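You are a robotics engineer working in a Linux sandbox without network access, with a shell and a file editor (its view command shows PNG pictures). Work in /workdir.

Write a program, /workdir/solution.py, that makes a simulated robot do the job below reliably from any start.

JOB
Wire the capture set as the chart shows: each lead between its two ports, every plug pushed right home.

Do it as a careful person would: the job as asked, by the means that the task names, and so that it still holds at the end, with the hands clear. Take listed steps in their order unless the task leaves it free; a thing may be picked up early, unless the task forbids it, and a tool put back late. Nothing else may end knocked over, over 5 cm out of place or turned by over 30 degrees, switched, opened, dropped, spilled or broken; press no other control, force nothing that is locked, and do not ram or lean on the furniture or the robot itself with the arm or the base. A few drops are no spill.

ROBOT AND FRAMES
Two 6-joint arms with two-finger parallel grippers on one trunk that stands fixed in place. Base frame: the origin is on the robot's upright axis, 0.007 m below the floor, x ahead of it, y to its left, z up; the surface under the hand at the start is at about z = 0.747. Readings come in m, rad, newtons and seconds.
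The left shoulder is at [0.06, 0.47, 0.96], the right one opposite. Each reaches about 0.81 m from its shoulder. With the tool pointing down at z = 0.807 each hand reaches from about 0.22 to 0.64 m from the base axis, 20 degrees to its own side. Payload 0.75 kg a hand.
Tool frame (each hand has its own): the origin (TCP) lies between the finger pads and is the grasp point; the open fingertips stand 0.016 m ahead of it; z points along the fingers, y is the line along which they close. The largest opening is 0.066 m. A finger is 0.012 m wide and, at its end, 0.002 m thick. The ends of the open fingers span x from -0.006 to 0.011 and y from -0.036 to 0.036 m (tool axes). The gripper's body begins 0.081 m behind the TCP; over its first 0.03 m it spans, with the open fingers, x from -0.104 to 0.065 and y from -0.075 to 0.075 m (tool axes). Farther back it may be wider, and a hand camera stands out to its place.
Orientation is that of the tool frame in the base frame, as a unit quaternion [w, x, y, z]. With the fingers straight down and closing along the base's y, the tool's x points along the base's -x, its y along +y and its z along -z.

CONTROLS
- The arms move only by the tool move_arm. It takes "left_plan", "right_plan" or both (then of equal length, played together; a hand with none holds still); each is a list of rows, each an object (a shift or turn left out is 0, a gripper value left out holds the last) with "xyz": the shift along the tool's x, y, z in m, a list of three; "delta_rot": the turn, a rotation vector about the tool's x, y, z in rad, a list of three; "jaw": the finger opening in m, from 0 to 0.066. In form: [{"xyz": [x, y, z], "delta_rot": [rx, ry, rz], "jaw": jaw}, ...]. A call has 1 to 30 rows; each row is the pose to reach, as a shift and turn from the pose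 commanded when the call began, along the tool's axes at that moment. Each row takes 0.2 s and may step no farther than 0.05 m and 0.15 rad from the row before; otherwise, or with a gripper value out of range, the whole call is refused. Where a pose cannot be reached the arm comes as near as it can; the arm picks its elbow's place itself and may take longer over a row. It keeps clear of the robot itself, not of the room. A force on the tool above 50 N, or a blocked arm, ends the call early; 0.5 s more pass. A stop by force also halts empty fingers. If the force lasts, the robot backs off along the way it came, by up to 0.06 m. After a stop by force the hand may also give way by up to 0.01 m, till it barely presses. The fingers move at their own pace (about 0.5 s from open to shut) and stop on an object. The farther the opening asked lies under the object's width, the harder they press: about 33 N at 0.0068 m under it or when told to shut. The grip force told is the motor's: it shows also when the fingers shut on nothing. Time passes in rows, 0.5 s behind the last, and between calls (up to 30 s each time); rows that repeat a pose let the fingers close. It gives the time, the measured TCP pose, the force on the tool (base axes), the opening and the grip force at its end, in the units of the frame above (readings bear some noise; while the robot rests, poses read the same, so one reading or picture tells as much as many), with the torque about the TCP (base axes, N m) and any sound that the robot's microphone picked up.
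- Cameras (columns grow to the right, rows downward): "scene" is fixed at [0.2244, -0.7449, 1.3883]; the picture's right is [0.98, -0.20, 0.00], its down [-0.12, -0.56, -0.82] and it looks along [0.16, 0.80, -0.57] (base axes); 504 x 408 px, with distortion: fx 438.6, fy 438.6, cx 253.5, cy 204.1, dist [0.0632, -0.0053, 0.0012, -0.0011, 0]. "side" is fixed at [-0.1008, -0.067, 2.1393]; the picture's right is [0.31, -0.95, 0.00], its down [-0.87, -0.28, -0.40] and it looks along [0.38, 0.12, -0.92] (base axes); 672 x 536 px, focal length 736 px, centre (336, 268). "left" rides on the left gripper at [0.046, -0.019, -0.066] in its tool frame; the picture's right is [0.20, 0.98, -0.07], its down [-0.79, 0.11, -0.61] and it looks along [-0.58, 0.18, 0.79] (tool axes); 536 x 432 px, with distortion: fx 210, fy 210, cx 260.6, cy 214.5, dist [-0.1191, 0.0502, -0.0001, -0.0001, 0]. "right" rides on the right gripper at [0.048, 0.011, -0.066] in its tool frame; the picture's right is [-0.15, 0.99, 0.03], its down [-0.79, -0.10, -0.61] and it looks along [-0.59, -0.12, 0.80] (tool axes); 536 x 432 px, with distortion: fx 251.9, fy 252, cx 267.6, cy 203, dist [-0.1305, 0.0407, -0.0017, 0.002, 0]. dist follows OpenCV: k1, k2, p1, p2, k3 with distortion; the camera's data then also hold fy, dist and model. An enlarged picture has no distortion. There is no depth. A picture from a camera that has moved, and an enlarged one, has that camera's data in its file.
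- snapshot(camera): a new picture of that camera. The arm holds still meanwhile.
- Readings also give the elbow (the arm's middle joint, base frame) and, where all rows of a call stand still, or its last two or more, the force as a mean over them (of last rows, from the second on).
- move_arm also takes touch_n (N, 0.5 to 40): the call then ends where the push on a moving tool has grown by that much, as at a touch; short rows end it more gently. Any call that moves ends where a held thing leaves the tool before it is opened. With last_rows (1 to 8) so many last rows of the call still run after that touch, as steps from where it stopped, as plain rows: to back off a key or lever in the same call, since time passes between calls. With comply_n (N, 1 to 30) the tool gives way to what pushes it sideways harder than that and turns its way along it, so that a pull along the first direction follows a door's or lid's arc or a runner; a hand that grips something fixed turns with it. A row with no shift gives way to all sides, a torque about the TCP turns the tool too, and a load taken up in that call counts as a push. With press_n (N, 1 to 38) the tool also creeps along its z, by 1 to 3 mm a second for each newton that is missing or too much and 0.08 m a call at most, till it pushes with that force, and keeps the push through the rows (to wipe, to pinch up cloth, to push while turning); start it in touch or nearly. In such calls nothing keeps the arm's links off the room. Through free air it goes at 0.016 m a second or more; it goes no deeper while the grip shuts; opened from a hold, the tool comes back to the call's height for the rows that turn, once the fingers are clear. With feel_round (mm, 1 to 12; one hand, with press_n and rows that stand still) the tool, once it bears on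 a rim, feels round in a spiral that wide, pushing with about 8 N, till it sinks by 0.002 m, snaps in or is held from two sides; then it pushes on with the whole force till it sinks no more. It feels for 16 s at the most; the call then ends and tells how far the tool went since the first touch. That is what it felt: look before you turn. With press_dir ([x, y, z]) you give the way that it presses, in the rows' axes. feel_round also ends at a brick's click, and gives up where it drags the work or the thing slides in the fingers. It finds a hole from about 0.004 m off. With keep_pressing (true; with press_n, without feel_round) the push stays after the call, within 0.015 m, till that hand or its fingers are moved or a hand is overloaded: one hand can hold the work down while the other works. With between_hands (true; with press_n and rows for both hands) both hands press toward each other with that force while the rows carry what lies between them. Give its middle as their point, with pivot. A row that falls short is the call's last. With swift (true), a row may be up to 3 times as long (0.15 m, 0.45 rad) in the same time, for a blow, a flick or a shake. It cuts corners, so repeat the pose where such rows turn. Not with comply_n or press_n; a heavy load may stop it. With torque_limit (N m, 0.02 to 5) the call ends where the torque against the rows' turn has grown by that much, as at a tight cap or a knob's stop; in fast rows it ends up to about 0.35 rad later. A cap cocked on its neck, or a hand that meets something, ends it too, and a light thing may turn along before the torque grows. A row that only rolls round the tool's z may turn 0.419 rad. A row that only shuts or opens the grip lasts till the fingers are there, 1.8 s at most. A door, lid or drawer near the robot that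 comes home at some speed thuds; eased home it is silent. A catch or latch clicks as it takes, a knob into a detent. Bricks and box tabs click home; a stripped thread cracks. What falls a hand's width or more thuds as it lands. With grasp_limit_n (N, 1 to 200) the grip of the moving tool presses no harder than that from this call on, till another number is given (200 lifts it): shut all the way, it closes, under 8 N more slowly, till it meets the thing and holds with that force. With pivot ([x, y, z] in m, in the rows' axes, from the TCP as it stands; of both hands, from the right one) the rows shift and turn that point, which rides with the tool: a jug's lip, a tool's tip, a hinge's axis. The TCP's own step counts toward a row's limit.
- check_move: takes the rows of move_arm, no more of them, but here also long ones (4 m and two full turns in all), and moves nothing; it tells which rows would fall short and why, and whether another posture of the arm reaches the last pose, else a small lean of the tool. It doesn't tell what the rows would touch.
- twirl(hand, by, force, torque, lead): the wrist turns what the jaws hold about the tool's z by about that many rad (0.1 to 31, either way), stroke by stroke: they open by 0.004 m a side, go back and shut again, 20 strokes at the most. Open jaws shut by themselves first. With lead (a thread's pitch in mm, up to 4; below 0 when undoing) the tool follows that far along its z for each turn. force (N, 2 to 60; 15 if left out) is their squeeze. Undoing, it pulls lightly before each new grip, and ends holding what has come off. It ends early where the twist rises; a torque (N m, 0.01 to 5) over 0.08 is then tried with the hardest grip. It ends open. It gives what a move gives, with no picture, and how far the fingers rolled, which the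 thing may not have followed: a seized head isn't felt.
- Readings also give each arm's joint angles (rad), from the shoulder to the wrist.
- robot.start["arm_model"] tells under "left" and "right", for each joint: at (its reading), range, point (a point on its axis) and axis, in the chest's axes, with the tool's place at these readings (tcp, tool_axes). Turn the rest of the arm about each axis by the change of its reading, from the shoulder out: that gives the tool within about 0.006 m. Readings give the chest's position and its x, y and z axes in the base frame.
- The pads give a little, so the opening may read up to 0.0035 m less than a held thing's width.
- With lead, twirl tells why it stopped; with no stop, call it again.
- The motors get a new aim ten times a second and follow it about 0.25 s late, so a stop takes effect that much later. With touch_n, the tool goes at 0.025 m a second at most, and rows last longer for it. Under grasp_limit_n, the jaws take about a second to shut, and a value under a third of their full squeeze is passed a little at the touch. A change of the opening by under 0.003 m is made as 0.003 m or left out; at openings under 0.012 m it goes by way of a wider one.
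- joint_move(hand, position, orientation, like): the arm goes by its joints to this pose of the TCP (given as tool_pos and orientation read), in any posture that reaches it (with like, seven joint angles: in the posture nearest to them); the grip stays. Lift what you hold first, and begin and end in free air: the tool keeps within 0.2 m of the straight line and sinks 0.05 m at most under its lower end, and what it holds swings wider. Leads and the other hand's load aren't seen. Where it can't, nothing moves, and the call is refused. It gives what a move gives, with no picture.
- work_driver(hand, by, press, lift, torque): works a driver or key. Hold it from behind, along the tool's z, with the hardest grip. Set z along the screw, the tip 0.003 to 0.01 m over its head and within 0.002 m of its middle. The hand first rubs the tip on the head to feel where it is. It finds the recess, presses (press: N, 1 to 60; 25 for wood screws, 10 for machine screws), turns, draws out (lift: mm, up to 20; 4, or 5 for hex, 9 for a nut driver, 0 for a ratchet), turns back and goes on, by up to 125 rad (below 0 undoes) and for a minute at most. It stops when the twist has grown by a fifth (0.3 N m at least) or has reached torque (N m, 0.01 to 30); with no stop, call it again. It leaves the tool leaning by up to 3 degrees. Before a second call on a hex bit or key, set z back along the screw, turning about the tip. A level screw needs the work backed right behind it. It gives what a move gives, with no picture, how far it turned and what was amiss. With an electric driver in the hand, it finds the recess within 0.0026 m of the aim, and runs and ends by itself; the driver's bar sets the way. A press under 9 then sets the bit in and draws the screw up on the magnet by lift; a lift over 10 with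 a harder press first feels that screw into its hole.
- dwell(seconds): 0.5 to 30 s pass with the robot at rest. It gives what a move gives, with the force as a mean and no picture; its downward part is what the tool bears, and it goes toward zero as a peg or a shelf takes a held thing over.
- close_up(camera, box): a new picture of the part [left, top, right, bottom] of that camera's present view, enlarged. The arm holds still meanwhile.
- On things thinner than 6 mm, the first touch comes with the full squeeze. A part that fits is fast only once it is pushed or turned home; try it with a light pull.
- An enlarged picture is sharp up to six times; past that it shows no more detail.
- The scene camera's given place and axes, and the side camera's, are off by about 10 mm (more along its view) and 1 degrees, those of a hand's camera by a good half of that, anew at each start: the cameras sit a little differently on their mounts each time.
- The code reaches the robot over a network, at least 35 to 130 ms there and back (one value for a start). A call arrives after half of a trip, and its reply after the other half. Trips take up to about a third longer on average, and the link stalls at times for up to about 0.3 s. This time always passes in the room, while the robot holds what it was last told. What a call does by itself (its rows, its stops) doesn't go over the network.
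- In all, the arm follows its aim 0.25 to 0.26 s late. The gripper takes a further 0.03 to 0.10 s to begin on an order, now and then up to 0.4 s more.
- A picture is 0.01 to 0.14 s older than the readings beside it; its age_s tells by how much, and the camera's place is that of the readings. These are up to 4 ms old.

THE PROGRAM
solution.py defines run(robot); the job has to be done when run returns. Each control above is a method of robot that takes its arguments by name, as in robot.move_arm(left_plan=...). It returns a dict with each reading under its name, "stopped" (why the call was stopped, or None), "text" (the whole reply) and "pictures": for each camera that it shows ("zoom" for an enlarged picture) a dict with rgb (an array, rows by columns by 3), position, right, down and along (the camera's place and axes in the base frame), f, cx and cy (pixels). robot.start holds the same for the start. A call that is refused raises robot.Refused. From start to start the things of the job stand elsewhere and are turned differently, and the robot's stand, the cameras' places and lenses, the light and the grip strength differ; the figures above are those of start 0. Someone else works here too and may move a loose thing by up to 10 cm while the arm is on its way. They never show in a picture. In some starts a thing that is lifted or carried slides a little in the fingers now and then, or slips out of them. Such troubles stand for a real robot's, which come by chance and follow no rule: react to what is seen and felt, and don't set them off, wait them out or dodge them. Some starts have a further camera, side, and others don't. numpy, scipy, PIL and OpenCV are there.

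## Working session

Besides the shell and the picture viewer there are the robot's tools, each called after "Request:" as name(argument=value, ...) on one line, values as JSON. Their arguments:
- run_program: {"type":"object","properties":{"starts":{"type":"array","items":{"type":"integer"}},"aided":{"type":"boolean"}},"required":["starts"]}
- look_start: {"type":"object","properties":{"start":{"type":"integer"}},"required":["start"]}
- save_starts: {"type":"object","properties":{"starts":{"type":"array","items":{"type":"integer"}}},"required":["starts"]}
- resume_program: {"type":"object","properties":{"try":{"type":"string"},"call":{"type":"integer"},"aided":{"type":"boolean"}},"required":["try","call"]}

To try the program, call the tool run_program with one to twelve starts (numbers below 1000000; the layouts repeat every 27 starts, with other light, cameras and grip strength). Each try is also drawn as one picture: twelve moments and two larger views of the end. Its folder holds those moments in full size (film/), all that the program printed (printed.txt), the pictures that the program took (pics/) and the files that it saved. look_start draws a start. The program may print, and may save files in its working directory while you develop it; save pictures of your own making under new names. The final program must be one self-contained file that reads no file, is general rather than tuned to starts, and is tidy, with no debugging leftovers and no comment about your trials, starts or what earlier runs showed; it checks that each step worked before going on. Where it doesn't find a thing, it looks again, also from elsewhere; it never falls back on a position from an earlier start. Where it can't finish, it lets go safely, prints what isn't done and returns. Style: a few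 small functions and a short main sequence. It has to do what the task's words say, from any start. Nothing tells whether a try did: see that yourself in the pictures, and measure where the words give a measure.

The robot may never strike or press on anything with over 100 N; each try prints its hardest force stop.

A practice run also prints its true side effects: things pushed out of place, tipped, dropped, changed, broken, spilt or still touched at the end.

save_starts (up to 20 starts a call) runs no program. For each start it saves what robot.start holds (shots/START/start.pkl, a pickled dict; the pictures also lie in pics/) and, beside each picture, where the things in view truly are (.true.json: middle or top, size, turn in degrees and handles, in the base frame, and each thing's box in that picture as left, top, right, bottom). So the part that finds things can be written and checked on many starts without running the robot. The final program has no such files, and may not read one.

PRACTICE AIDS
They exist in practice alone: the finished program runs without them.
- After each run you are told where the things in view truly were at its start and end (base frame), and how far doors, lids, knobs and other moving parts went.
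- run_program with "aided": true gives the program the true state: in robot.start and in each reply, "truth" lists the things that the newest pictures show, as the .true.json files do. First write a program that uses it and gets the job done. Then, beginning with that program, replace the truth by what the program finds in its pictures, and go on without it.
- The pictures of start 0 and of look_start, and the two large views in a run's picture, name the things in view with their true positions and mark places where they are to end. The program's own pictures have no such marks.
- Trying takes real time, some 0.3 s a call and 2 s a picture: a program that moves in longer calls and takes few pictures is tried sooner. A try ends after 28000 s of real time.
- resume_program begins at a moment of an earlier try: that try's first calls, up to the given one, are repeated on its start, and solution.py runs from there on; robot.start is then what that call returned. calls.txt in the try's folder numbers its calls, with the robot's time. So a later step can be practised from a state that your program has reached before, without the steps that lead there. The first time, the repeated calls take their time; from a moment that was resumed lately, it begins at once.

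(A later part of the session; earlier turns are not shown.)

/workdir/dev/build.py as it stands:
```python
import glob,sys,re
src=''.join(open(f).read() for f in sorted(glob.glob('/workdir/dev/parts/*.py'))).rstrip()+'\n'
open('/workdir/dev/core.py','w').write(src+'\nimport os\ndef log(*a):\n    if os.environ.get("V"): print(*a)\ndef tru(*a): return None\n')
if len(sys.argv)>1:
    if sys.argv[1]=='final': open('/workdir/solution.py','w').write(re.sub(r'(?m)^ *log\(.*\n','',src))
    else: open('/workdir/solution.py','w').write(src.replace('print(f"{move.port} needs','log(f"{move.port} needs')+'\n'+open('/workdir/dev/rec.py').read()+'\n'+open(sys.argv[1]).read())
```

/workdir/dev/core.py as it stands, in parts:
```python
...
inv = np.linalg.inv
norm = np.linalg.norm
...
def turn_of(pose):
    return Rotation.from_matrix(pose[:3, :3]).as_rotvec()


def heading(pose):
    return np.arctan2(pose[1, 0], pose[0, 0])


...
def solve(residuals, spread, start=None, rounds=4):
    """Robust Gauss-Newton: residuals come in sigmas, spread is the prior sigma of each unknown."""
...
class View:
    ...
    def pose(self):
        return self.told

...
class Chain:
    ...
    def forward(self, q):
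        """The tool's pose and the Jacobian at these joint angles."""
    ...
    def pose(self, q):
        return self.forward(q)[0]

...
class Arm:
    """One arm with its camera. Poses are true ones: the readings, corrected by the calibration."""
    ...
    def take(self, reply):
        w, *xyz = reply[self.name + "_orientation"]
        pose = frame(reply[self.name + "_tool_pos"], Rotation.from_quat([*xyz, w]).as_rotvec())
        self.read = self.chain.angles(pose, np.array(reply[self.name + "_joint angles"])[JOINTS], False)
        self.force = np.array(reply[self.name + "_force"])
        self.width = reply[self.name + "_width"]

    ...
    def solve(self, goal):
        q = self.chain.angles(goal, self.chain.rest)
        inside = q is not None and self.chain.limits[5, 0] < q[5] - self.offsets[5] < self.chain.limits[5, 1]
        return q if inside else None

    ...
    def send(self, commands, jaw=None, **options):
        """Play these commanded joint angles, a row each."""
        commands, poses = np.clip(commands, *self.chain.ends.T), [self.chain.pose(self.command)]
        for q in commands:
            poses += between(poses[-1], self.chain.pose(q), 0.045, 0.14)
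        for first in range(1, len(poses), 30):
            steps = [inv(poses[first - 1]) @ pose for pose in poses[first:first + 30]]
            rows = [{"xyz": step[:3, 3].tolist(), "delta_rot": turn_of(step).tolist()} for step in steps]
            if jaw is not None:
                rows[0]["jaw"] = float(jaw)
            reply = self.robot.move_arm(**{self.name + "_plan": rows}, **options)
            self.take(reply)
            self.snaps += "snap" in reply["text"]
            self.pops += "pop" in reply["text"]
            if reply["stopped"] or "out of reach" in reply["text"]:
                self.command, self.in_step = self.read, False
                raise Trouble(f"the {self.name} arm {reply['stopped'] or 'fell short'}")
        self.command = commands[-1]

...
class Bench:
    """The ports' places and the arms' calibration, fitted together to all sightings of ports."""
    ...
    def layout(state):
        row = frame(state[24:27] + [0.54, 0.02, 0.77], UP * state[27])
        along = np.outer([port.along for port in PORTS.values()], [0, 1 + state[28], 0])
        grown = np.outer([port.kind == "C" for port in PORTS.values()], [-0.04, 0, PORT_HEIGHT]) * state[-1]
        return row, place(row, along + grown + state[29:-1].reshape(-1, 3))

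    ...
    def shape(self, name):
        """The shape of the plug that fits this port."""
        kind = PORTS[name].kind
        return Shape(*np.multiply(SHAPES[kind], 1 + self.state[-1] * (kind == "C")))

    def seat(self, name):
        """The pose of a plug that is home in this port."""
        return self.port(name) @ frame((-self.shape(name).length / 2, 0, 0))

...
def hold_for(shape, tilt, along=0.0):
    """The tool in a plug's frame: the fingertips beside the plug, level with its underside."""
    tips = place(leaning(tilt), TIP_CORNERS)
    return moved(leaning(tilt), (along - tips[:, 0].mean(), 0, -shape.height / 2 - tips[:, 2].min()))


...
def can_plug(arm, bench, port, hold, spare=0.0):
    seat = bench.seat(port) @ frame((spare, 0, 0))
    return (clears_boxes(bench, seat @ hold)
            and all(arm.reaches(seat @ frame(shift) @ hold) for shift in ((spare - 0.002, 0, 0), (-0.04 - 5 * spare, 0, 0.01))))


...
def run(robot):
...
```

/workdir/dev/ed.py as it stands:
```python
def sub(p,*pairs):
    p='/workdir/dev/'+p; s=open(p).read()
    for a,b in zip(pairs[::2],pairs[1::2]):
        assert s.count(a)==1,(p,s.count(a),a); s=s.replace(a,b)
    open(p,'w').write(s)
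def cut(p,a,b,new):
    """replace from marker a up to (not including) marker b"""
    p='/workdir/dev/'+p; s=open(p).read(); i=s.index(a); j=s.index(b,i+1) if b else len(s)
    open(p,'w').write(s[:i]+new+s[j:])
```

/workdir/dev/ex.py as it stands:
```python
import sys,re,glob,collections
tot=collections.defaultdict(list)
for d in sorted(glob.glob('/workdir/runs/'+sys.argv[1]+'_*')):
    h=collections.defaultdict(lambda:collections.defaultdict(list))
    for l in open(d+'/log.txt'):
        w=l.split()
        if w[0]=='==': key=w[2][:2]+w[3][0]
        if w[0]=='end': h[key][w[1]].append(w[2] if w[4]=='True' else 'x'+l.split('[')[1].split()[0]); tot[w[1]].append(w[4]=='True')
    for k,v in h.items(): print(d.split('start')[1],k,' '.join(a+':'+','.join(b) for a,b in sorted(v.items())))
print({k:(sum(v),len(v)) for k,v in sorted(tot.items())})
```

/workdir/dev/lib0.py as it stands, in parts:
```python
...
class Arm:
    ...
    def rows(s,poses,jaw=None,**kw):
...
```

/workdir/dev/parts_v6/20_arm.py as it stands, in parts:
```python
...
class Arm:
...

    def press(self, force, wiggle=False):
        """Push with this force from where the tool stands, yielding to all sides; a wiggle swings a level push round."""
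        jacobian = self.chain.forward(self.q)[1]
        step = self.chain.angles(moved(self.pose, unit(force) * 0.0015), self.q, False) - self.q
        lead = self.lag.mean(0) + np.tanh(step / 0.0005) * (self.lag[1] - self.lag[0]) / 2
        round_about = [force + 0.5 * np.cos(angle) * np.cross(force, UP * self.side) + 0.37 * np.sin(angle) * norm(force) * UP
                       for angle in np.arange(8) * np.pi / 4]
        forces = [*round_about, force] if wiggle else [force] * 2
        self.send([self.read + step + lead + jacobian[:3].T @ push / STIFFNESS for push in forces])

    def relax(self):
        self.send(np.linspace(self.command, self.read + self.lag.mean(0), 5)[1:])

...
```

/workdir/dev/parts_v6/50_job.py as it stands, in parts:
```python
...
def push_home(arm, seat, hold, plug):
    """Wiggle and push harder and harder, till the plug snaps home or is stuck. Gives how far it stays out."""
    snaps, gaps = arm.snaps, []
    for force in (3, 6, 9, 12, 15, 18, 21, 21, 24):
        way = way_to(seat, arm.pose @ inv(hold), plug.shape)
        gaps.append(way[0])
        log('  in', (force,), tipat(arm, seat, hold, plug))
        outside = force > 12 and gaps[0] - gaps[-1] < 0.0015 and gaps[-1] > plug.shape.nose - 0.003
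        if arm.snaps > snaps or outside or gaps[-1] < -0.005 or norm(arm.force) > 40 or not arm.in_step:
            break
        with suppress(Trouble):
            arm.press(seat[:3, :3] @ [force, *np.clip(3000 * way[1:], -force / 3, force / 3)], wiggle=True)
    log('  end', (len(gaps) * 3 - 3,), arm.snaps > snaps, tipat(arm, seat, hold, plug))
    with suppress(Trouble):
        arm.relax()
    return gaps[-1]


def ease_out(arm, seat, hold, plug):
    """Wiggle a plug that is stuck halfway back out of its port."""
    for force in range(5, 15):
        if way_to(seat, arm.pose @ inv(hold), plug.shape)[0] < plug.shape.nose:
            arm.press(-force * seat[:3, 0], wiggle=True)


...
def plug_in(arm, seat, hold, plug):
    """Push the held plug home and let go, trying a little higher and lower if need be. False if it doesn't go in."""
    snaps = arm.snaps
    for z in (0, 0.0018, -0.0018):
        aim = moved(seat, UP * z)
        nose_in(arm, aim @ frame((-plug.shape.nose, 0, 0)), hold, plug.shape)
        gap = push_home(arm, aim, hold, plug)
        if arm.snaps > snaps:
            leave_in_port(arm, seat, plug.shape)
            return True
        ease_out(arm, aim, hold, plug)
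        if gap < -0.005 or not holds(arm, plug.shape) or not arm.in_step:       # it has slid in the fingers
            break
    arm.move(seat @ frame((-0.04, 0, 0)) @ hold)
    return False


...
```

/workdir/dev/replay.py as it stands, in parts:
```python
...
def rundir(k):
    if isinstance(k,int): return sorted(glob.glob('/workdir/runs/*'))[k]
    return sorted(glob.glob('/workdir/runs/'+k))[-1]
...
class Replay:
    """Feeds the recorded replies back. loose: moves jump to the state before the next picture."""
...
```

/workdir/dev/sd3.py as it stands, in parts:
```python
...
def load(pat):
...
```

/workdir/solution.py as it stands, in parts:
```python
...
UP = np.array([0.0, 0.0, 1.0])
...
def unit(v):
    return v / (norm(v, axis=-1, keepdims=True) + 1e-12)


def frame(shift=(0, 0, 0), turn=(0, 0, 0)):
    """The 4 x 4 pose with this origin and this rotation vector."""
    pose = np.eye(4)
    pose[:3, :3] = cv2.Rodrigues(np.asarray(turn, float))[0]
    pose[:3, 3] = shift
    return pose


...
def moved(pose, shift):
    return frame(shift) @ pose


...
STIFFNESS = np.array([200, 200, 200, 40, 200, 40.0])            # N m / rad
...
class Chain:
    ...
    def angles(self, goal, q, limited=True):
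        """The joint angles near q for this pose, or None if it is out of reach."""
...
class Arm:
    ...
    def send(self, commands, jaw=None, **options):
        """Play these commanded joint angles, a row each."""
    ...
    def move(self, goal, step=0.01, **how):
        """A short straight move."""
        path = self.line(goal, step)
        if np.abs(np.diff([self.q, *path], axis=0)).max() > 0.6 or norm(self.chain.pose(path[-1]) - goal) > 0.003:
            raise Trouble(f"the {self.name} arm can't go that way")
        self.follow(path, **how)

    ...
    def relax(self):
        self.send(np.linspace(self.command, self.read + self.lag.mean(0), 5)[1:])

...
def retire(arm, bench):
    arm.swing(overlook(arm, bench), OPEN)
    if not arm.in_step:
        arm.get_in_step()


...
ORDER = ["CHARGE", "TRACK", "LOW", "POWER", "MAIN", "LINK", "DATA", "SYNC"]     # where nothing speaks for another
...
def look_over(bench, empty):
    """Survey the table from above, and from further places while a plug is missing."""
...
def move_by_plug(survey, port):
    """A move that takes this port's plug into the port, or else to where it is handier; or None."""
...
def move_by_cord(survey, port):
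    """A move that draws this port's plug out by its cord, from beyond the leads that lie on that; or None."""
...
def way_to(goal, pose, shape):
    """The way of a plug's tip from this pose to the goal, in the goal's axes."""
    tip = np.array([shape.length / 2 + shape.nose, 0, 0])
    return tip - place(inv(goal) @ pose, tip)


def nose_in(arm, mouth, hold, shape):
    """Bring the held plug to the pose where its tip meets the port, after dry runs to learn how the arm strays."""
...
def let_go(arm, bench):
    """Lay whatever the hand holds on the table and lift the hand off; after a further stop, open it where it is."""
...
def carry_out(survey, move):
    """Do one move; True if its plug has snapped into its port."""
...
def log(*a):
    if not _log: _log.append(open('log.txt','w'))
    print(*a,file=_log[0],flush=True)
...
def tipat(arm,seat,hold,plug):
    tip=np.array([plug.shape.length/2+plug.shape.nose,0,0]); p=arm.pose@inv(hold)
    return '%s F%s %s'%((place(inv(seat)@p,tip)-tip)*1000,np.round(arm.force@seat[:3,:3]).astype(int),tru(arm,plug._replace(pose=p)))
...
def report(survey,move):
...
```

```bash
cd /workdir/dev; python3 build.py; cat > an21.py <<'E'
# lever of the stiff direction at each port for several tilts
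import sys,pickle,glob,re
from core import *
from replay import *
np.set_printoptions(precision=2,suppress=True,linewidth=200)
for d in sorted(glob.glob('/workdir/runs/023_*'),key=lambda s:int(s.split('start')[-1])):
    R=Replay(d); arms=[Arm(R,'left'),Arm(R,'right')]; B=Bench(arms)
    B.state,tips=pickle.load(open(d+'/state.pkl','rb')); B.row,B.spots=B.layout(B.state)
    for arm,own in zip(arms,B.state[:24].reshape(2,12)): arm.offsets=own[:6]
    out=[]
    for port,arm in (('LOW',arms[0]),('TRACK',arms[0]),('TRACK',arms[1]),('LINK',arms[1]),('DATA',arms[1])):
        s=[]
        for tilt in (20,30,40):
            hold=hold_for(B.shape(port),tilt)
            q=arm.solve(B.seat(port)@hold)
            if q is None or not can_plug(arm,B,port,hold,0.0025): s.append('--'); continue
            J=arm.chain.forward(q)[1]
            s.append('%d'%(1000/np.linalg.svd(inv(J.T)[:3,:3])[1][0]))
        out.append(port[:2]+arm.name[0]+' '+'/'.join(s))
    print(d.split('start')[-1],B.row[:2,3],'%.0f'%np.degrees(heading(B.row)),' | '.join(out))
E
python3 an21.py
```

```text
0 [0.54 0.03] 1 LOl 188/199/207 | TRl 54/90/110 | TRr --/--/-- | LIr --/80/104 | DAr 148/165/177
2 [ 0.51 -0.01] -6 LOl 182/195/-- | TRl 52/90/112 | TRr 57/85/102 | LIr 114/130/141 | DAr 184/193/200
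3 [ 0.48 -0.01] -2 LOl 197/206/-- | TRl 78/103/119 | TRr 87/107/121 | LIr 129/143/154 | DAr 189/198/204
5 [0.53 0.05] -6 LOl 182/--/-- | TRl 90/117/135 | TRr --/--/-- | LIr --/--/83 | DAr 154/167/176
6 [0.5  0.02] -6 LOl 189/200/-- | TRl 90/115/132 | TRr --/--/73 | LIr 93/112/125 | DAr 177/186/193
8 [0.52 0.01] 2 LOl 192/202/208 | TRl --/78/99 | TRr --/68/94 | LIr 90/116/133 | DAr 164/178/189
9 [0.47 0.03] 1 LOl 206/213/-- | TRl 110/127/139 | TRr --/82/101 | LIr 108/127/140 | DAr 179/190/197
10 [0.56 0.07] 5 LOl 193/203/-- | TRl 79/106/123 | TRr --/--/-- | LIr --/--/-- | DAr 113/137/154
11 [0.55 0.01] -0 LOl 177/191/200 | TRl --/--/85 | TRr --/--/-- | LIr 57/93/114 | DAr 154/169/181
14 [0.52 0.03] 1 LOl 195/205/-- | TRl 76/103/119 | TRr --/--/73 | LIr 75/103/121 | DAr 162/175/185
```

```bash
cd /workdir/dev; cat > an22.py <<'E'
# orientation drift during pushes: an22.py run first last
import sys,pickle,glob,re
from core import *
from replay import *
np.set_printoptions(precision=1,suppress=True,linewidth=200)
d=rundir(sys.argv[1]); R=Replay(d); arms=[Arm(R,'left'),Arm(R,'right')]; B=Bench(arms)
B.state,tips=pickle.load(open(d+'/state.pkl','rb')); B.row,B.spots=B.layout(B.state)
for arm,own in zip(arms,B.state[:24].reshape(2,12)): arm.offsets=own[:6]
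prev=None;run=[]
for n,(name,kw,r) in enumerate(R.L,1):
    if name!='move_arm' or not int(sys.argv[2])<=n<=int(sys.argv[3]): continue
    arm=arms['right_plan' in kw]; rows=kw[arm.name+'_plan']; before=arm.pose; arm.take(r)
    if len(rows)==9 and norm(np.subtract(rows[-1]['xyz'],rows[-2]['xyz']))>1e-5:
        if not run: run=[n]; ref=before
        run.append(np.degrees(turn_of(inv(B.row)@arm.pose@inv(ref)@B.row)))
    elif run:
        print(run[0],' '.join(re.sub(r'\[ ','[',re.sub(' +',' ',str(x))) for x in run[1:])); run=[]
E
python3 an22.py 023_start6 90 840
```

```text
119 [-0.2 0.7 -0. ] [-0.3 1.3 -0.2] [-0.5 1.5 -0.2]
152 [0.1 0.2 0. ] [0.6 0.2 -0.5] [1.3 0.2 -0.7] [1.6 0.1 -0.4] [2.4 0.4 0. ]
158 [-0.5 -0.3 0.3] [-1.1 -0.4 0.4] [-1.6 0.9 0.3]
167 [0.2 0. -0.1] [0.5 -0.1 -0.2] [1. -0.1 -0.3] [1.6 -0.3 -0.3] [2. -0.6 -0.1] [2.7 -0.8 0.1] [3.2 -0.8 0.4]
175 [-0.8 0.2 -0. ] [-1.5 0. 0.1] [-2.3 -0.3 -0. ] [-2.9 -0.3 -0. ] [-3.4 -0.4 -0.2] [-4.1 -0.5 -0.6] [-5. -0.3 -0.6] [-5.5 -0.5 -0.8] [-6.2 -0.6 -1.3] [-6.9 -0.7 -1.7]
237 [-0. -0.2 0.2] [0.6 -0.4 -0.1] [1. -0.6 -0.2] [1.8 -0.8 -0.2] [2.4 -1.1 0.3] [2.8 -1.3 0.6] [3.4 -1.3 0.9]
245 [-0.8 0.7 0.1] [-2.3 0.7 -0.3]
297 [0.4 0. -0.4] [1. 0.1 -0.5] [1.5 0.1 -0.5] [2. 0.2 -0.3] [2.9 -0.1 -0.1] [3.3 0. 0.3]
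304 [-0.7 0.1 0. ] [-1.1 -0.2 -0.5] [-1.5 -0.5 -0.9] [-2.2 -0.6 -1.2] [-2.6 -0.7 -1.5] [-3.1 -0.7 -1.7] [-3.8 -0.9 -2. ] [-5.1 0.3 -2.8]
364 [-0.1 0.4 0.2] [0.1 0.7 0.1] [0.2 1. 0.1] [0.4 1.2 0.1]
436 [0.2 -0.5 -0.1] [0.4 -0.4 -0.1] [0.8 -0.2 -0.1] [1.4 -0.1 -0.2] [2.2 -0.3 -0.8]
473 [0.3 -0.2 -0.1] [0.8 0.2 -0.2] [1.6 0.2 -0.5] [2. 0.7 -0. ] [2.8 0.8 0.2] [3.6 0.8 0.4] [4.2 1.2 1. ]
481 [-0.7 -0.2 -0.3] [-1.7 -0.1 -0.6] [-2.8 -0.6 -1. ] [-3.8 -1.1 -1.5] [-4.8 -1.7 -2.1] [-5.9 -2.1 -2.5] [-6.8 -2.4 -3.1] [-7.7 -2.9 -3.6] [-8.8 -3.3 -4.1] [-10.1 -2.1 -4.8]
525 [0.3 0.3 0.4] [0.4 0.6 0.1] [0.7 0.9 0.1] [1.2 1.3 0.2] [1.7 1.4 0.1]
560 [-0.4 -0.2 0.2] [-0.5 -0.3 0.3] [-1.1 -0.7 0.6] [-1.3 -0.9 0.7] [-1.9 -1.3 0.8] [-2.4 -1.9 1. ] [-3.2 -2.8 1.2] [-4.2 -3.6 1.2] [-5.6 -5.1 1.5]
570 [0.3 -0.3 0. ] [1. -0.8 -0. ] [1.4 -1.1 -0.1] [2. -1.4 0. ] [2.5 -1.5 0.1] [2.9 -1.7 0.2] [3.4 -1.9 0.3] [3.8 -2.1 0.5] [4.3 -2.2 0.8] [4.9 -2. 0.6]
588 [0. -0. -0.2] [-0.4 -0.2 0.2] [-0.5 -0.2 0.3] [-0.8 -0.3 0.4] [-1.5 -0.8 0.7] [-2.1 -1.5 0.9] [-3.1 -2.4 1.3]
596 [0.3 -0.1 0.1] [0.6 0.2 0.4] [0.7 1.5 0.9]
607 [-0.2 -0.1 0.1] [-0.4 -0.6 0.4] [-0.5 -1.4 0.8] [-1. -2. 1.1]
662 [-0.4 0.3 0.6] [-0.6 0.4 1. ]
694 [-0.3 -0.1 0.4] [-0.6 -0.2 0.7] [-1.1 -0.2 0.9] [-1.3 -0.1 0.5] [-1.8 -0.1 0.5] [-2.3 -0. 0.3] [-3. -0.3 0.4] [-3.7 -0.3 0.4] [-4.5 -0.5 0.4]
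704 [0.2 -0.2 0.3] [0.6 -0.4 0.4] [1. -0.5 0.5] [1.2 0.1 0.1]
716 [-0.4 0.2 0.4] [-0.9 0.3 0.7] [-1.4 0.3 1.1] [-1.9 0.6 0.9] [-2.4 0.7 1. ] [-3.1 0.9 1. ] [-3.9 1. 1. ] [-4.7 1.1 1.2]
725 [0.4 -0. 0. ] [0.9 -0.1 0.4] [1.4 -0.2 0.4] [2. 0. 0.4] [1.9 1.4 0.3]
738 [-0.5 0.3 0.6] [-0.9 0.4 1.2] [-1.6 0.6 1.8] [-2.5 0.6 2.7]
776 [-0.4 -0.1 -0.2] [-0.8 -0.1 -0.1] [-1.2 -0. -0. ] [-1.7 0.2 -0.1] [-2.2 0.3 -0.2] [-2.9 0.5 -0.3] [-3.5 0.6 -0.3]
784 [0.5 -0.2 0.1] [0.8 -0.4 0.2] [1.2 0.1 -0.2]
793 [-0.1 0.1 0.1] [-0.6 0.2 0.4] [-1.1 0.3 0.6] [-1.7 0.1 0.8] [-2.2 0.2 0.5]
830 [0.3 -0.1 -0.5] [0.8 -0.1 -0.9] [1.3 -0.4 -1.4] [1.7 -0.6 -1.5] [2.3 -0.8 -1.5] [3.1 -0.8 -1.4] [3.5 -0.7 -1. ]
```

```bash
cd /workdir/dev; cat ed.py; cat > exp7.py <<'E'
def press2(self, force, axes):
    jacobian = self.chain.forward(self.q)[1]
    ahead = moved(self.pose, unit(force) * 0.0015)
    step = self.chain.angles(ahead, self.q, False) - self.q
    lead = self.lag.mean(0) + np.tanh(step / 0.0005) * (self.lag[1] - self.lag[0]) / 2
    if axes is not None:
        ahead[:3,:3]=axes[:3,:3]
        step = self.chain.angles(ahead, self.q, False) - self.q
    round_about = [force + 0.5 * np.cos(angle) * np.cross(force, UP * self.side) + 0.37 * np.sin(angle) * norm(force) * UP
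                   for angle in np.arange(8) * np.pi / 4]
    self.send([self.read + step + lead + jacobian[:3].T @ push / STIFFNESS for push in [*round_about, force]])
def push2(arm, seat, hold, plug, kind):
    snaps, gaps, top = arm.snaps, [], 0
    for force in (3, 6, 9, 12, 15, 18, 21, 21, 24):
        way = way_to(seat, arm.pose @ inv(hold), plug.shape)
        gaps.append(way[0])
        log('  in', (force,), tipat(arm, seat, hold, plug), np.degrees(turn_of(inv(seat)@arm.pose@inv(hold))))
        outside = force > 12 and gaps[0] - gaps[-1] < 0.0015 and gaps[-1] > plug.shape.nose - 0.003
        if arm.snaps > snaps or outside or gaps[-1] < -0.005 or norm(arm.force) > 40 or not arm.in_step: break
        top=force
        with suppress(Trouble):
            press2(arm, seat[:3, :3] @ [force, *np.clip(3000 * way[1:], -force / 3, force / 3)], None if kind=='E' else seat@hold)
    log('  end', kind, len(gaps), str(top)+'!'*(not arm.in_step), arm.snaps > snaps, tipat(arm, seat, hold, plug))
    arm.relax()
    return gaps[-1]
def wire(bench, home):
    global plug_in, tilts_near
    def plug_in(arm, seat, hold, plug):
        while todo:
            nose_in(arm, seat @ frame((-plug.shape.nose, 0, 0)), hold, plug.shape)
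            pops=arm.pops; snaps=arm.snaps
            gap=push2(arm, seat, hold, plug, todo.pop(0))
            for f in (4,6,8,10,12,14,16,18,20,20):
                if way_to(seat, arm.pose @ inv(hold), plug.shape)[0] < plug.shape.nose: press2(arm,-(f if arm.pops==pops and arm.snaps>snaps else min(f,9))*seat[:3,0],seat@hold)
            arm.move(seat @ frame((-0.04, 0, 0)) @ hold)
            t=int(tipat(arm, seat, hold, plug).split(' t')[-1])
            if abs(t)>3 or gap<-0.003 or not arm.in_step: break
        return False
    for port,want,kinds in (('TRACK',20,'KEKE'),('TRACK',35,'KEKE'),('LINK',20,'KEKE'),('LINK',35,'KEK'),('DATA',20,'KEKE')):
        todo=list(kinds)
        tilts_near=lambda tilt: sorted(range(-10, 45, 5), key=lambda other: abs(other - want))
        for _ in range(4):
            if not todo: break
            survey = look_over(bench, ORDER); move=move_by_plug(survey,port) or move_by_cord(survey,port)
            log(report(survey, move))
            try: carry_out(survey, move)
            except Trouble as t:
                log(' TROUBLE',t); let_go(move.arm,bench)
            retire(move.arm,bench)
E
sed -i "s/key=w\[2\]\[:2\]+w\[3\]\[0\]/key=w[2][:2]+w[3][0]+w[4] if len(w)>4 else ''/" ex.py
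python3 build.py exp7.py; python3 -c "import ast;ast.parse(open('/workdir/solution.py').read())"
```

```text
def sub(p,*pairs):
    p='/workdir/dev/'+p; s=open(p).read()
    for a,b in zip(pairs[::2],pairs[1::2]):
        assert s.count(a)==1,(p,s.count(a),a); s=s.replace(a,b)
    open(p,'w').write(s)
def cut(p,a,b,new):
    """replace from marker a up to (not including) marker b"""
    p='/workdir/dev/'+p; s=open(p).read(); i=s.index(a); j=s.index(b,i+1) if b else len(s)
    open(p,'w').write(s[:i]+new+s[j:])
```

Request:
run_program(starts=[2,5,6,9,11,14], aided=true)

```text
start 2: the program ran to its end; ended at 1234 s after 590 calls; force stops 0; side effects: none; picture: runs/024_start2/film.png
truly, at the start (base frame, m): black lead middle [0.302, 0.327, 0.747]; black plug middle [0.391, 0.391, 0.751], turned -84.0 degrees; black plug middle [0.402, 0.282, 0.751], turned -84.0 degrees; white lead middle [0.351, 0.224, 0.747]; white plug middle [0.468, 0.245, 0.749], turned -117.0 degrees; white plug middle [0.414, 0.138, 0.75], turned -117.0 degrees; orange lead middle [0.279, -0.039, 0.747]; orange plug middle [0.401, 0.056, 0.75], turned -97.0 degrees; orange plug middle [0.372, -0.162, 0.749], turned -97.0 degrees; blue lead middle [0.253, -0.224, 0.748]; blue plug middle [0.368, -0.212, 0.752], turned -115.0 degrees; blue plug middle [0.317, -0.321, 0.752], turned -115.0 degrees; tea tray leaflet middle [0.683, -0.212, 0.877], turned 84.0 degrees; wiring chart middle [0.732, 0.298, 0.9], turned -95.0 degrees
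truly, at the end (base frame, m): black lead middle [0.302, 0.327, 0.747]; black plug middle [0.391, 0.391, 0.751], turned -84.0 degrees; black plug middle [0.402, 0.282, 0.751], turned -84.0 degrees; white lead middle [0.351, 0.224, 0.747]; white plug middle [0.468, 0.245, 0.749], turned -117.0 degrees; white plug middle [0.414, 0.138, 0.75], turned -117.0 degrees; orange lead middle [0.285, -0.062, 0.747]; orange plug middle [0.419, -0.002, 0.75], turned -106.0 degrees; orange plug middle [0.372, -0.163, 0.749], turned -91.0 degrees; blue lead middle [0.313, -0.126, 0.749]; blue plug middle [0.422, -0.053, 0.752], turned -78.0 degrees; blue plug middle [0.4, -0.201, 0.752], turned -96.0 degrees
Not plugged in: CHARGE, TRACK, LOW, POWER, MAIN, LINK, DATA, SYNC.

start 5: the program ran to its end; ended at 1554 s after 755 calls; force stops 2, the hardest at 50 N; side effects: none; picture: runs/024_start5/film.png
truly, at the start (base frame, m): black lead middle [0.314, 0.259, 0.741]; black plug middle [0.384, 0.345, 0.745], turned -69.0 degrees; black plug middle [0.423, 0.242, 0.745], turned -69.0 degrees; white lead middle [0.347, 0.098, 0.742]; white plug middle [0.409, 0.195, 0.743], turned -66.0 degrees; white plug middle [0.46, 0.08, 0.744], turned -65.0 degrees; orange lead middle [0.338, 0.007, 0.742]; orange plug middle [0.445, 0.124, 0.744], turned -89.0 degrees; orange plug middle [0.446, -0.097, 0.743], turned -85.0 degrees; blue lead middle [0.335, -0.066, 0.741]; blue plug middle [0.452, -0.058, 0.745], turned -117.0 degrees; blue plug middle [0.394, -0.163, 0.745], turned -114.0 degrees; tea tray leaflet middle [0.726, -0.144, 0.867], turned 85.0 degrees
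truly, at the end (base frame, m): black lead middle [0.314, 0.259, 0.741]; black plug middle [0.384, 0.345, 0.745], turned -69.0 degrees; black plug middle [0.423, 0.242, 0.745], turned -69.0 degrees; white lead middle [0.342, 0.1, 0.742]; white plug middle [0.409, 0.195, 0.743], turned -66.0 degrees; white plug middle [0.454, 0.078, 0.744], turned -68.0 degrees; orange lead middle [0.317, -0.019, 0.742]; orange plug middle [0.455, 0.04, 0.745], turned -105.0 degrees; orange plug middle [0.402, -0.091, 0.744], turned -80.0 degrees; blue lead middle [0.384, -0.05, 0.745]; blue plug middle [0.512, 0.002, 0.77], turned -96.0 degrees; blue plug middle [0.436, -0.142, 0.745], turned -100.0 degrees
Not plugged in: CHARGE, TRACK, LOW, POWER, MAIN, LINK, DATA, SYNC.

start 6: the program ran to its end; ended at 1280 s after 628 calls; force stops 3, the hardest at 50 N; side effects: none; picture: runs/024_start6/film.png
truly, at the start (base frame, m): black lead middle [0.394, 0.429, 0.739]; black plug middle [0.501, 0.402, 0.743], turned -134.0 degrees; black plug middle [0.424, 0.323, 0.743], turned -134.0 degrees; white lead middle [0.306, 0.208, 0.739]; white plug middle [0.416, 0.237, 0.741], turned -107.0 degrees; white plug middle [0.381, 0.122, 0.742], turned -107.0 degrees; orange lead middle [0.319, -0.013, 0.74]; orange plug middle [0.455, 0.062, 0.742], turned -107.0 degrees; orange plug middle [0.392, -0.149, 0.741], turned -107.0 degrees; blue lead middle [0.306, -0.102, 0.739]; blue plug middle [0.421, -0.098, 0.743], turned -119.0 degrees; blue plug middle [0.363, -0.203, 0.743], turned -119.0 degrees; wiring chart middle [0.742, 0.3, 0.897], turned -97.0 degrees
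truly, at the end (base frame, m): black lead middle [0.394, 0.429, 0.739]; black plug middle [0.501, 0.402, 0.743], turned -134.0 degrees; black plug middle [0.424, 0.323, 0.743], turned -134.0 degrees; white lead middle [0.306, 0.208, 0.739]; white plug middle [0.416, 0.237, 0.741], turned -107.0 degrees; white plug middle [0.381, 0.122, 0.742], turned -107.0 degrees; orange lead middle [0.266, -0.039, 0.739]; orange plug middle [0.409, 0.003, 0.742], turned -111.0 degrees; orange plug middle [0.341, -0.124, 0.742], turned -87.0 degrees; blue lead middle [0.346, -0.094, 0.743]; blue plug middle [0.476, -0.042, 0.769], turned -93.0 degrees; blue plug middle [0.397, -0.191, 0.743], turned -106.0 degrees
Not plugged in: CHARGE, TRACK, LOW, POWER, MAIN, LINK, DATA, SYNC.

start 9: the program ran to its end; ended at 1294 s after 630 calls; force stops 0; side effects: none; picture: runs/024_start9/film.png
truly, at the start (base frame, m): black lead middle [0.268, 0.368, 0.743]; black plug middle [0.339, 0.453, 0.747], turned -70.0 degrees; black plug middle [0.377, 0.349, 0.747], turned -70.0 degrees; white lead middle [0.255, 0.247, 0.743]; white plug middle [0.367, 0.265, 0.745], turned -112.0 degrees; white plug middle [0.321, 0.154, 0.746], turned -112.0 degrees; orange lead middle [0.288, 0.008, 0.743]; orange plug middle [0.395, 0.121, 0.746], turned -89.0 degrees; orange plug middle [0.399, -0.099, 0.745], turned -89.0 degrees; blue lead middle [0.258, -0.27, 0.743]; blue plug middle [0.327, -0.177, 0.747], turned -67.0 degrees; blue plug middle [0.373, -0.287, 0.747], turned -67.0 degrees; wiring chart middle [0.664, 0.352, 0.911], turned -89.0 degrees
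truly, at the end (base frame, m): black lead middle [0.268, 0.368, 0.743]; black plug middle [0.339, 0.453, 0.747], turned -70.0 degrees; black plug middle [0.377, 0.349, 0.747], turned -70.0 degrees; white lead middle [0.255, 0.247, 0.743]; white plug middle [0.367, 0.265, 0.745], turned -112.0 degrees; white plug middle [0.321, 0.154, 0.746], turned -112.0 degrees; orange lead middle [0.286, -0.048, 0.743]; orange plug middle [0.395, 0.029, 0.746], turned -97.0 degrees; orange plug middle [0.399, -0.101, 0.745], turned -68.0 degrees; blue lead middle [0.301, -0.104, 0.744]; blue plug middle [0.404, -0.023, 0.747], turned -73.0 degrees; blue plug middle [0.393, -0.169, 0.747], turned -89.0 degrees
Not plugged in: CHARGE, TRACK, LOW, POWER, MAIN, LINK, DATA, SYNC.

start 11: the program ran to its end; ended at 1246 s after 621 calls; force stops 1, the hardest at 50 N; side effects: none; picture: runs/024_start11/film.png
truly, at the start (base frame, m): black lead middle [0.289, 0.245, 0.744]; black plug middle [0.393, 0.286, 0.75], turned -97.0 degrees; black plug middle [0.374, 0.175, 0.751], turned -100.0 degrees; white lead middle [0.379, 0.206, 0.747]; white plug middle [0.487, 0.238, 0.749], turned -106.0 degrees; white plug middle [0.455, 0.122, 0.749], turned -106.0 degrees; orange lead middle [0.361, -0.031, 0.748]; orange plug middle [0.501, 0.031, 0.749], turned -113.0 degrees; orange plug middle [0.417, -0.185, 0.749], turned -119.0 degrees; blue lead middle [0.364, -0.224, 0.747]; blue plug middle [0.421, -0.12, 0.751], turned -57.0 degrees; blue plug middle [0.48, -0.23, 0.751], turned -62.0 degrees
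truly, at the end (base frame, m): black lead middle [0.289, 0.245, 0.744]; black plug middle [0.393, 0.286, 0.75], turned -97.0 degrees; black plug middle [0.374, 0.175, 0.751], turned -100.0 degrees; white lead middle [0.379, 0.206, 0.747]; white plug middle [0.487, 0.238, 0.749], turned -106.0 degrees; white plug middle [0.455, 0.122, 0.749], turned -106.0 degrees; orange lead middle [0.304, -0.05, 0.743]; orange plug middle [0.447, 0.014, 0.749], turned -107.0 degrees; orange plug middle [0.37, -0.174, 0.75], turned -105.0 degrees; blue lead middle [0.381, -0.141, 0.747]; blue plug middle [0.476, -0.045, 0.751], turned -68.0 degrees; blue plug middle [0.477, -0.199, 0.751], turned -85.0 degrees
Not plugged in: CHARGE, TRACK, LOW, POWER, MAIN, LINK, DATA, SYNC.

start 14: the program ran to its end; ended at 1361 s after 651 calls; force stops 1, the hardest at 50 N; side effects: none; picture: runs/024_start14/film.png
truly, at the start (base frame, m): black lead middle [0.345, 0.414, 0.736]; black plug middle [0.452, 0.438, 0.739], turned -107.0 degrees; black plug middle [0.42, 0.333, 0.739], turned -107.0 degrees; white lead middle [0.276, 0.141, 0.735]; white plug middle [0.345, 0.23, 0.738], turned -70.0 degrees; white plug middle [0.387, 0.118, 0.738], turned -70.0 degrees; orange lead middle [0.37, -0.074, 0.736]; orange plug middle [0.472, 0.044, 0.738], turned -86.0 degrees; orange plug middle [0.485, -0.176, 0.738], turned -86.0 degrees; blue lead middle [0.295, -0.216, 0.736]; blue plug middle [0.41, -0.207, 0.74], turned -117.0 degrees; blue plug middle [0.357, -0.314, 0.74], turned -117.0 degrees; wiring chart middle [0.713, 0.348, 0.904], turned -89.0 degrees
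truly, at the end (base frame, m): black lead middle [0.345, 0.414, 0.736]; black plug middle [0.452, 0.438, 0.739], turned -107.0 degrees; black plug middle [0.42, 0.333, 0.739], turned -107.0 degrees; white lead middle [0.276, 0.141, 0.735]; white plug middle [0.345, 0.23, 0.738], turned -70.0 degrees; white plug middle [0.387, 0.118, 0.738], turned -70.0 degrees; orange lead middle [0.349, -0.084, 0.736]; orange plug middle [0.432, 0.027, 0.738], turned -90.0 degrees; orange plug middle [0.485, -0.176, 0.738], turned -87.0 degrees; blue lead middle [0.351, -0.091, 0.738]; blue plug middle [0.449, -0.022, 0.74], turned -79.0 degrees; blue plug middle [0.449, -0.145, 0.74], turned -87.0 degrees
Not plugged in: CHARGE, TRACK, LOW, POWER, MAIN, LINK, DATA, SYNC.
```

```bash
cd /workdir/dev; python3 build.py none.py; python3 ex.py 024
```

```text
11 TRl30 E:x-9.5,x-1.8 K:5,5
11 LIr20 E:8,7 K:6,7
11 LIr35 E:6 K:6,5
11 DAr20 E:6,5 K:5,5
14 TRl20 E:x-3.8,x-5.8 K:6,5
14 TRl35 E:7,5 K:9,5
14 LIr20 E:8,x-1.1 K:7,6
14 LIr35 E:5 K:5,5
14 DAr20 E:7,6 K:5,x-13.9
2 TRl20 E:6 K:5,5
2 TRr20 E:7
2 TRr35 E:6,5 K:6,6
2 LIr20 E:x-3.9,x-2.7 K:6,6
2 LIr35 E:5 K:x-13.9,5
2 DAr20 E:6,5 K:5,5
5 TRl20 E:x6.,x2.9 K:6,x6.2
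5 TRl35 E:x0.3,x3.4 K:6,6
5 LIr30 E:x-0.8 K:6
5 DAr20 E:6,6 K:6,6
6 TRl20 E:8,5 K:5,5
6 TRl35 E:x-2.6,5 K:5,4
6 LIr20 E:5,x-4.3 K:5,5
6 DAr20 E:5,x-3.1 K:5,5
9 TRl20 E:x-3.9,x-2.6 K:5,5
9 TRl35 E:5,5 K:6,5
9 LIr20 E:x-3.,x-5.2 K:9,6
9 LIr35 E:x-16.5 K:5,5
9 DAr20 E:5,5 K:6,5
{'E': (29, 49), 'K': (50, 53)}
```

```bash
cd /workdir/dev; python3 - <<'E'
from ed import *
cut('parts/20_arm.py','    def press(self','    def relax','''    def press(self, force, wiggle_about=None):
        """Push with this force from where the tool stands; given a pose, keep its axes and swing the push round."""
        jacobian, ahead, forces = self.chain.forward(self.q)[1], moved(self.pose, unit(force) * 0.0015), [force] * 2
        step = self.chain.angles(ahead, self.q, False) - self.q
        lead = self.lag.mean(0) + np.tanh(step / 0.0005) * (self.lag[1] - self.lag[0]) / 2
        if wiggle_about is not None:
            ahead[:3, :3] = wiggle_about[:3, :3]
            across, up = 0.5 * np.cross(force, UP * self.side), 0.37 * norm(force) * UP
            forces = [force + np.cos(angle) * across + np.sin(angle) * up for angle in np.arange(8) * np.pi / 4] + [force]
        q = self.chain.angles(ahead, self.q, False)
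        self.send([q - self.offsets + lead + jacobian[:3].T @ push / STIFFNESS for push in forces])

''')
sub('parts/50_job.py','-force / 3, force / 3)], wiggle=True)','-force / 3, force / 3)], seat @ hold)','arm.press(-force * seat[:3, 0], wiggle=True)','arm.press(-force * seat[:3, 0], seat @ hold)')
E
python3 build.py none.py
cd ../runs; for s in 14 2 9; do grep -B7 'end . .* False \[-1[3-6]' 024_start$s/log.txt | sed 's/  */ /g' | cut -c1-120; echo; done;  grep -B9 'end K .* False' 024_start5/log.txt | sed 's/  */ /g' | cut -c1-120; grep -h 'stopped' 024_*/log.txt | cut -c1-60; grep -c '!' 024_*/log.txt; grep -h 'end K.*!' 024_*/log.txt
```

```text
 aim [ 1.1 2.4 -0. ]
 aim [-1.3 -0.9 1.3]
 in (3,) [-14. 2.8 -2.7] F[-14 -6 2] T[1.9 0.5 0.9] a-0 t-2 [-0.2 0.6 0.1]
 in (6,) [-14.1 3.9 -2.3] F[-10 0 4] T[1.9 0.3 0.6] a-0 t-1 [-0.3 0.3 0.1]
 in (9,) [-14. 4.1 -2.3] F[-17 -4 1] T[1.9 0.1 0.6] a-0 t-1 [-0.3 0.2 0.1]
 in (12,) [-13.9 4.4 -2.1] F[-19 -1 1] T[1.8 0. 1.4] a0 t-1 [-0.7 0.2 0.6]
 in (15,) [-13.9 4.3 -2.2] F[-18 1 -2] T[1.7 0.1 1.6] a0 t-1 [-0.7 0.1 0.7]
 end K 5 12 False [-13.9 4.3 -2.2] F[-18 1 -2] T[1.7 0.1 1.6] a0 t-1

 aim [-0.4 -2.6 -0.1]
 aim [-0.3 -0.3 -0.3]
 in (3,) [-14.2 4.3 -1.3] F[-10 -9 4] T[-7. -1.3 -0.7] a-0 t0 [0.1 0.4 0.5]
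 in (6,) [-14.3 5.6 1. ] F[-8 -1 -2] T[-7. -1.7 -0.8] a0 t0 [0.2 0. 0.2]
 in (9,) [-14.2 2.6 -7.3] F[-11 -6 3] T[-7.8 -1.8 -0.8] a0 t0 [-0.7 0.4 0.2]
 in (12,) [-13.9 5.7 -6.5] F[-13 3 -2] T[-7.4 -1.7 -0.1] a0 t1 [ 0.1 -0.3 0.3]
 in (15,) [-13.9 8.8 -3.2] F[-18 0 -3] T[-7.7 -1.6 -0.3] a-0 t1 [-0.1 -0.5 0.8]
 end K 5 12 False [-13.9 8.8 -3.2] F[-18 0 -3] T[-7.7 -1.6 -0.3] a-0 t1

 aim [ 0.5 -0.6 -0. ]
 aim [ 0.5 -0.4 -0. ]
 in (3,) [-16.5 3.7 0.1] F[-12 -8 5] T[ 0.9 3.2 -3.1] a1 t0 [0. 0.3 0.1]
 in (6,) [-16.5 5.5 -1. ] F[-14 -9 5] T[ 1. 3.6 -3.1] a1 t0 [0.2 0.6 0.3]
 in (9,) [-16.7 6.1 -0.3] F[-15 -7 -1] T[ 1.1 2.9 -2.8] a1 t-1 [0.3 0.7 0.1]
 in (12,) [-16.6 6.2 -0.4] F[-20 -12 3] T[ 1. 2.8 -2.7] a1 t-1 [0.1 0.7 0.3]
 in (15,) [-16.5 6.3 -0.5] F[-24 -10 2] T[ 0.9 3.8 -2.6] a1 t-1 [-0.1 0.7 0.2]
 end E 5 12 False [-16.5 6.3 -0.5] F[-24 -10 2] T[ 0.9 3.8 -2.6] a1 t-1

 aim [1.1 1.1 0.3]
 aim [-0.4 -1. -1. ]
 aim [-0.4 -0.3 -0.6]
 in (3,) [-6.6 -0.9 0.9] F[-11 8 2] T[-9. 6.7 -0.8] a-0 t-1 [-0.3 -0.2 -0.1]
 in (6,) [-1. 5.5 -1.3] F[-3 3 1] T[-9.2 7.2 -0.7] a0 t-1 [ 0.5 -0.1 0.5]
 in (9,) [1.3 0.4 2.8] F[-11 4 -1] T[-9.1 7.1 -0.6] a1 t2 [-0.2 -0.3 -0.2]
 in (12,) [ 3.3 -0.4 3. ] F[-18 8 5] T[-9. 7.1 -1.1] a1 t2 [ 0.6 -0.1 -0.2]
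 in (15,) [ 4.7 -0.2 2.6] F[-18 1 6] T[-9.4 6.9 -0.6] a-0 t3 [ 0.8 -0.2 -0.3]
 in (18,) [ 6.2 -0.3 2.4] F[-23 6 10] T[-9.8 7.3 -0.6] a1 t3 [ 0.9 -0.1 -0.1]
 end K 6 15 False [ 6.2 -0.3 2.4] F[-23 6 10] T[-9.8 7.3 -0.6] a1 t3
   [204] ['stopped in row 9 (left hand): the force on the to
   [212] ['stopped in row 5 (left hand): the held thing left
 TROUBLE the left arm stopped in row 5 (left hand): the held
   [154] ['stopped in row 4 (left hand): the force on the to
   [429] ['stopped in row 4 (right hand): the force on the t
 TROUBLE the right arm stopped in row 4 (right hand): the fo
   [430] ['stopped in row 4 (right hand): the force on the t
   [395] ['stopped in row 4 (right hand): the force on the t
 TROUBLE the right arm stopped in row 4 (right hand): the fo
   [396] ['stopped in row 4 (right hand): the force on the t
   [612] ['stopped in row 3 (right hand): the force on the t
024_start11/log.txt:1
024_start14/log.txt:1
024_start2/log.txt:0
024_start5/log.txt:0
024_start6/log.txt:1
024_start9/log.txt:0
```

```bash
cd /workdir/dev; python3 - <<'E'
from ed import *
sub('parts/50_job.py','(0, 0.0018, -0.0018)','(0, 0.0012, -0.0012)')
E
python3 build.py none.py; python3 -c "import ast;ast.parse(open('/workdir/solution.py').read())"; df -h /workdir | tail -1; du -sh ../runs
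```

```text
/dev/vda        252G  5.9G   76G   8% /
2.8G	../runs
```

Request:
run_program(starts=[15,16,18,19,20,21,23,24,25,12,13,17], aided=true)

```text
start 15: the simulator could not run this start; take another

start 16: the simulator could not run this start; take another

start 18: the simulator could not run this start; take another

start 19: the simulator could not run this start; take another

start 20: the simulator could not run this start; take another

start 21: the simulator could not run this start; take another

start 23: the simulator could not run this start; take another

start 24: the simulator could not run this start; take another

start 25: the simulator could not run this start; take another

start 12: the simulator could not run this start; take another

start 13: the simulator could not run this start; take another

start 17: the simulator could not run this start; take another
```

```bash
cd /workdir; ls runs | tail -5; python3 -c "import solution; print(solution.run)"; wc solution.py; free -g | head -2; ps aux --sort=-%mem | head -4 | cut -c1-150
```

```text
025_start20
025_start21
025_start23
025_start24
025_start25
<function run at 0x7fcdb8f122a0>
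 1299  7625 64191 solution.py
               total        used        free      shared  buff/cache   available
Mem:               3           0           3           0           0           3
USER       PID %CPU %MEM    VSZ   RSS TTY      STAT START   TIME COMMAND
root         1  0.4  0.3  66480 14448 ?        S<Ll 12:07   1:56 /process_api --firecracker-init --addr 0.0.0.0:2024 --max-ws-buffer-size 32768 --bloc
agent      451  0.0  0.1   6140  5156 ?        Ss   12:07   0:00 bash /dev/fd/3
```

Request:
run_program(starts=[42], aided=true)

```text
start 42: the program ran to its end; ended at 881 s after 452 calls; force stops 0; side effects: none; picture: runs/026_start42/film.png
truly, at the start (base frame, m): black lead middle [0.27, 0.414, 0.748]; black plug middle [0.376, 0.446, 0.752], turned -103.0 degrees; black plug middle [0.351, 0.339, 0.752], turned -103.0 degrees; white lead middle [0.305, 0.129, 0.748]; white plug middle [0.409, 0.186, 0.75], turned -89.0 degrees; white plug middle [0.395, 0.068, 0.751], turned -92.0 degrees; orange lead middle [0.27, 0.046, 0.749]; orange plug middle [0.403, 0.129, 0.751], turned -103.0 degrees; orange plug middle [0.35, -0.084, 0.75], turned -104.0 degrees; blue lead middle [0.305, -0.273, 0.748]; blue plug middle [0.392, -0.197, 0.752], turned -80.0 degrees; blue plug middle [0.412, -0.315, 0.752], turned -80.0 degrees; tea tray leaflet middle [0.699, -0.116, 0.882], turned 93.0 degrees; wiring chart middle [0.664, 0.377, 0.916], turned -87.0 degrees
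truly, at the end (base frame, m): black lead middle [0.363, 0.195, 0.761]; black plug middle [0.455, 0.25, 0.778], turned -86.0 degrees; black plug middle [0.46, 0.153, 0.777], turned -86.0 degrees; white lead middle [0.352, 0.37, 0.766]; white plug middle [0.445, 0.44, 0.777], turned -85.0 degrees; white plug middle [0.451, 0.321, 0.777], turned -87.0 degrees; orange lead middle [0.386, -0.098, 0.757]; orange plug middle [0.465, 0.049, 0.777], turned -84.0 degrees; orange plug middle [0.484, -0.263, 0.778], turned -88.0 degrees; blue lead middle [0.411, -0.126, 0.772]; blue plug middle [0.471, -0.002, 0.778], turned -89.0 degrees; blue plug middle [0.48, -0.146, 0.778], turned -87.0 degrees
All leads are plugged in.
```

```bash
cd /workdir; ls -la runs/025_start15 | head; cd dev; python3 sm.py 026
```

```text
total 3276
drwxr-xr-x  4 agent agent    4096 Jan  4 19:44 .
drwxr-xr-x 89 agent agent    4096 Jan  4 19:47 ..
drwxr-xr-x  2 agent agent    4096 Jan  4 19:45 .link
-rw-r--r--  1 agent agent 3265382 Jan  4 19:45 calls.pkl
-rw-r--r--  1 agent agent      32 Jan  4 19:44 log.txt
drwxr-xr-x  2 agent agent    4096 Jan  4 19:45 pics
-rw-r--r--  1 agent agent       0 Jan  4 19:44 printed.txt
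-rw-r--r--  1 agent agent   64191 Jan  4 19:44 solution.py
# 026_start42
CH+6 TR+6 LO+6 
  202 POWER L 10 [286 354 ] -4 DRAW[-26 -123 ] lay
PO+9 
  254 MAIN L 15 [288 339 ] 70 DRAW[32 -124] lay
MA+6 LI+9 DA+9 
  372 SYNC R 20 [347 -81] 1 TROUBLE the lead holds the plug back 387
SY+6 
  426 None
```

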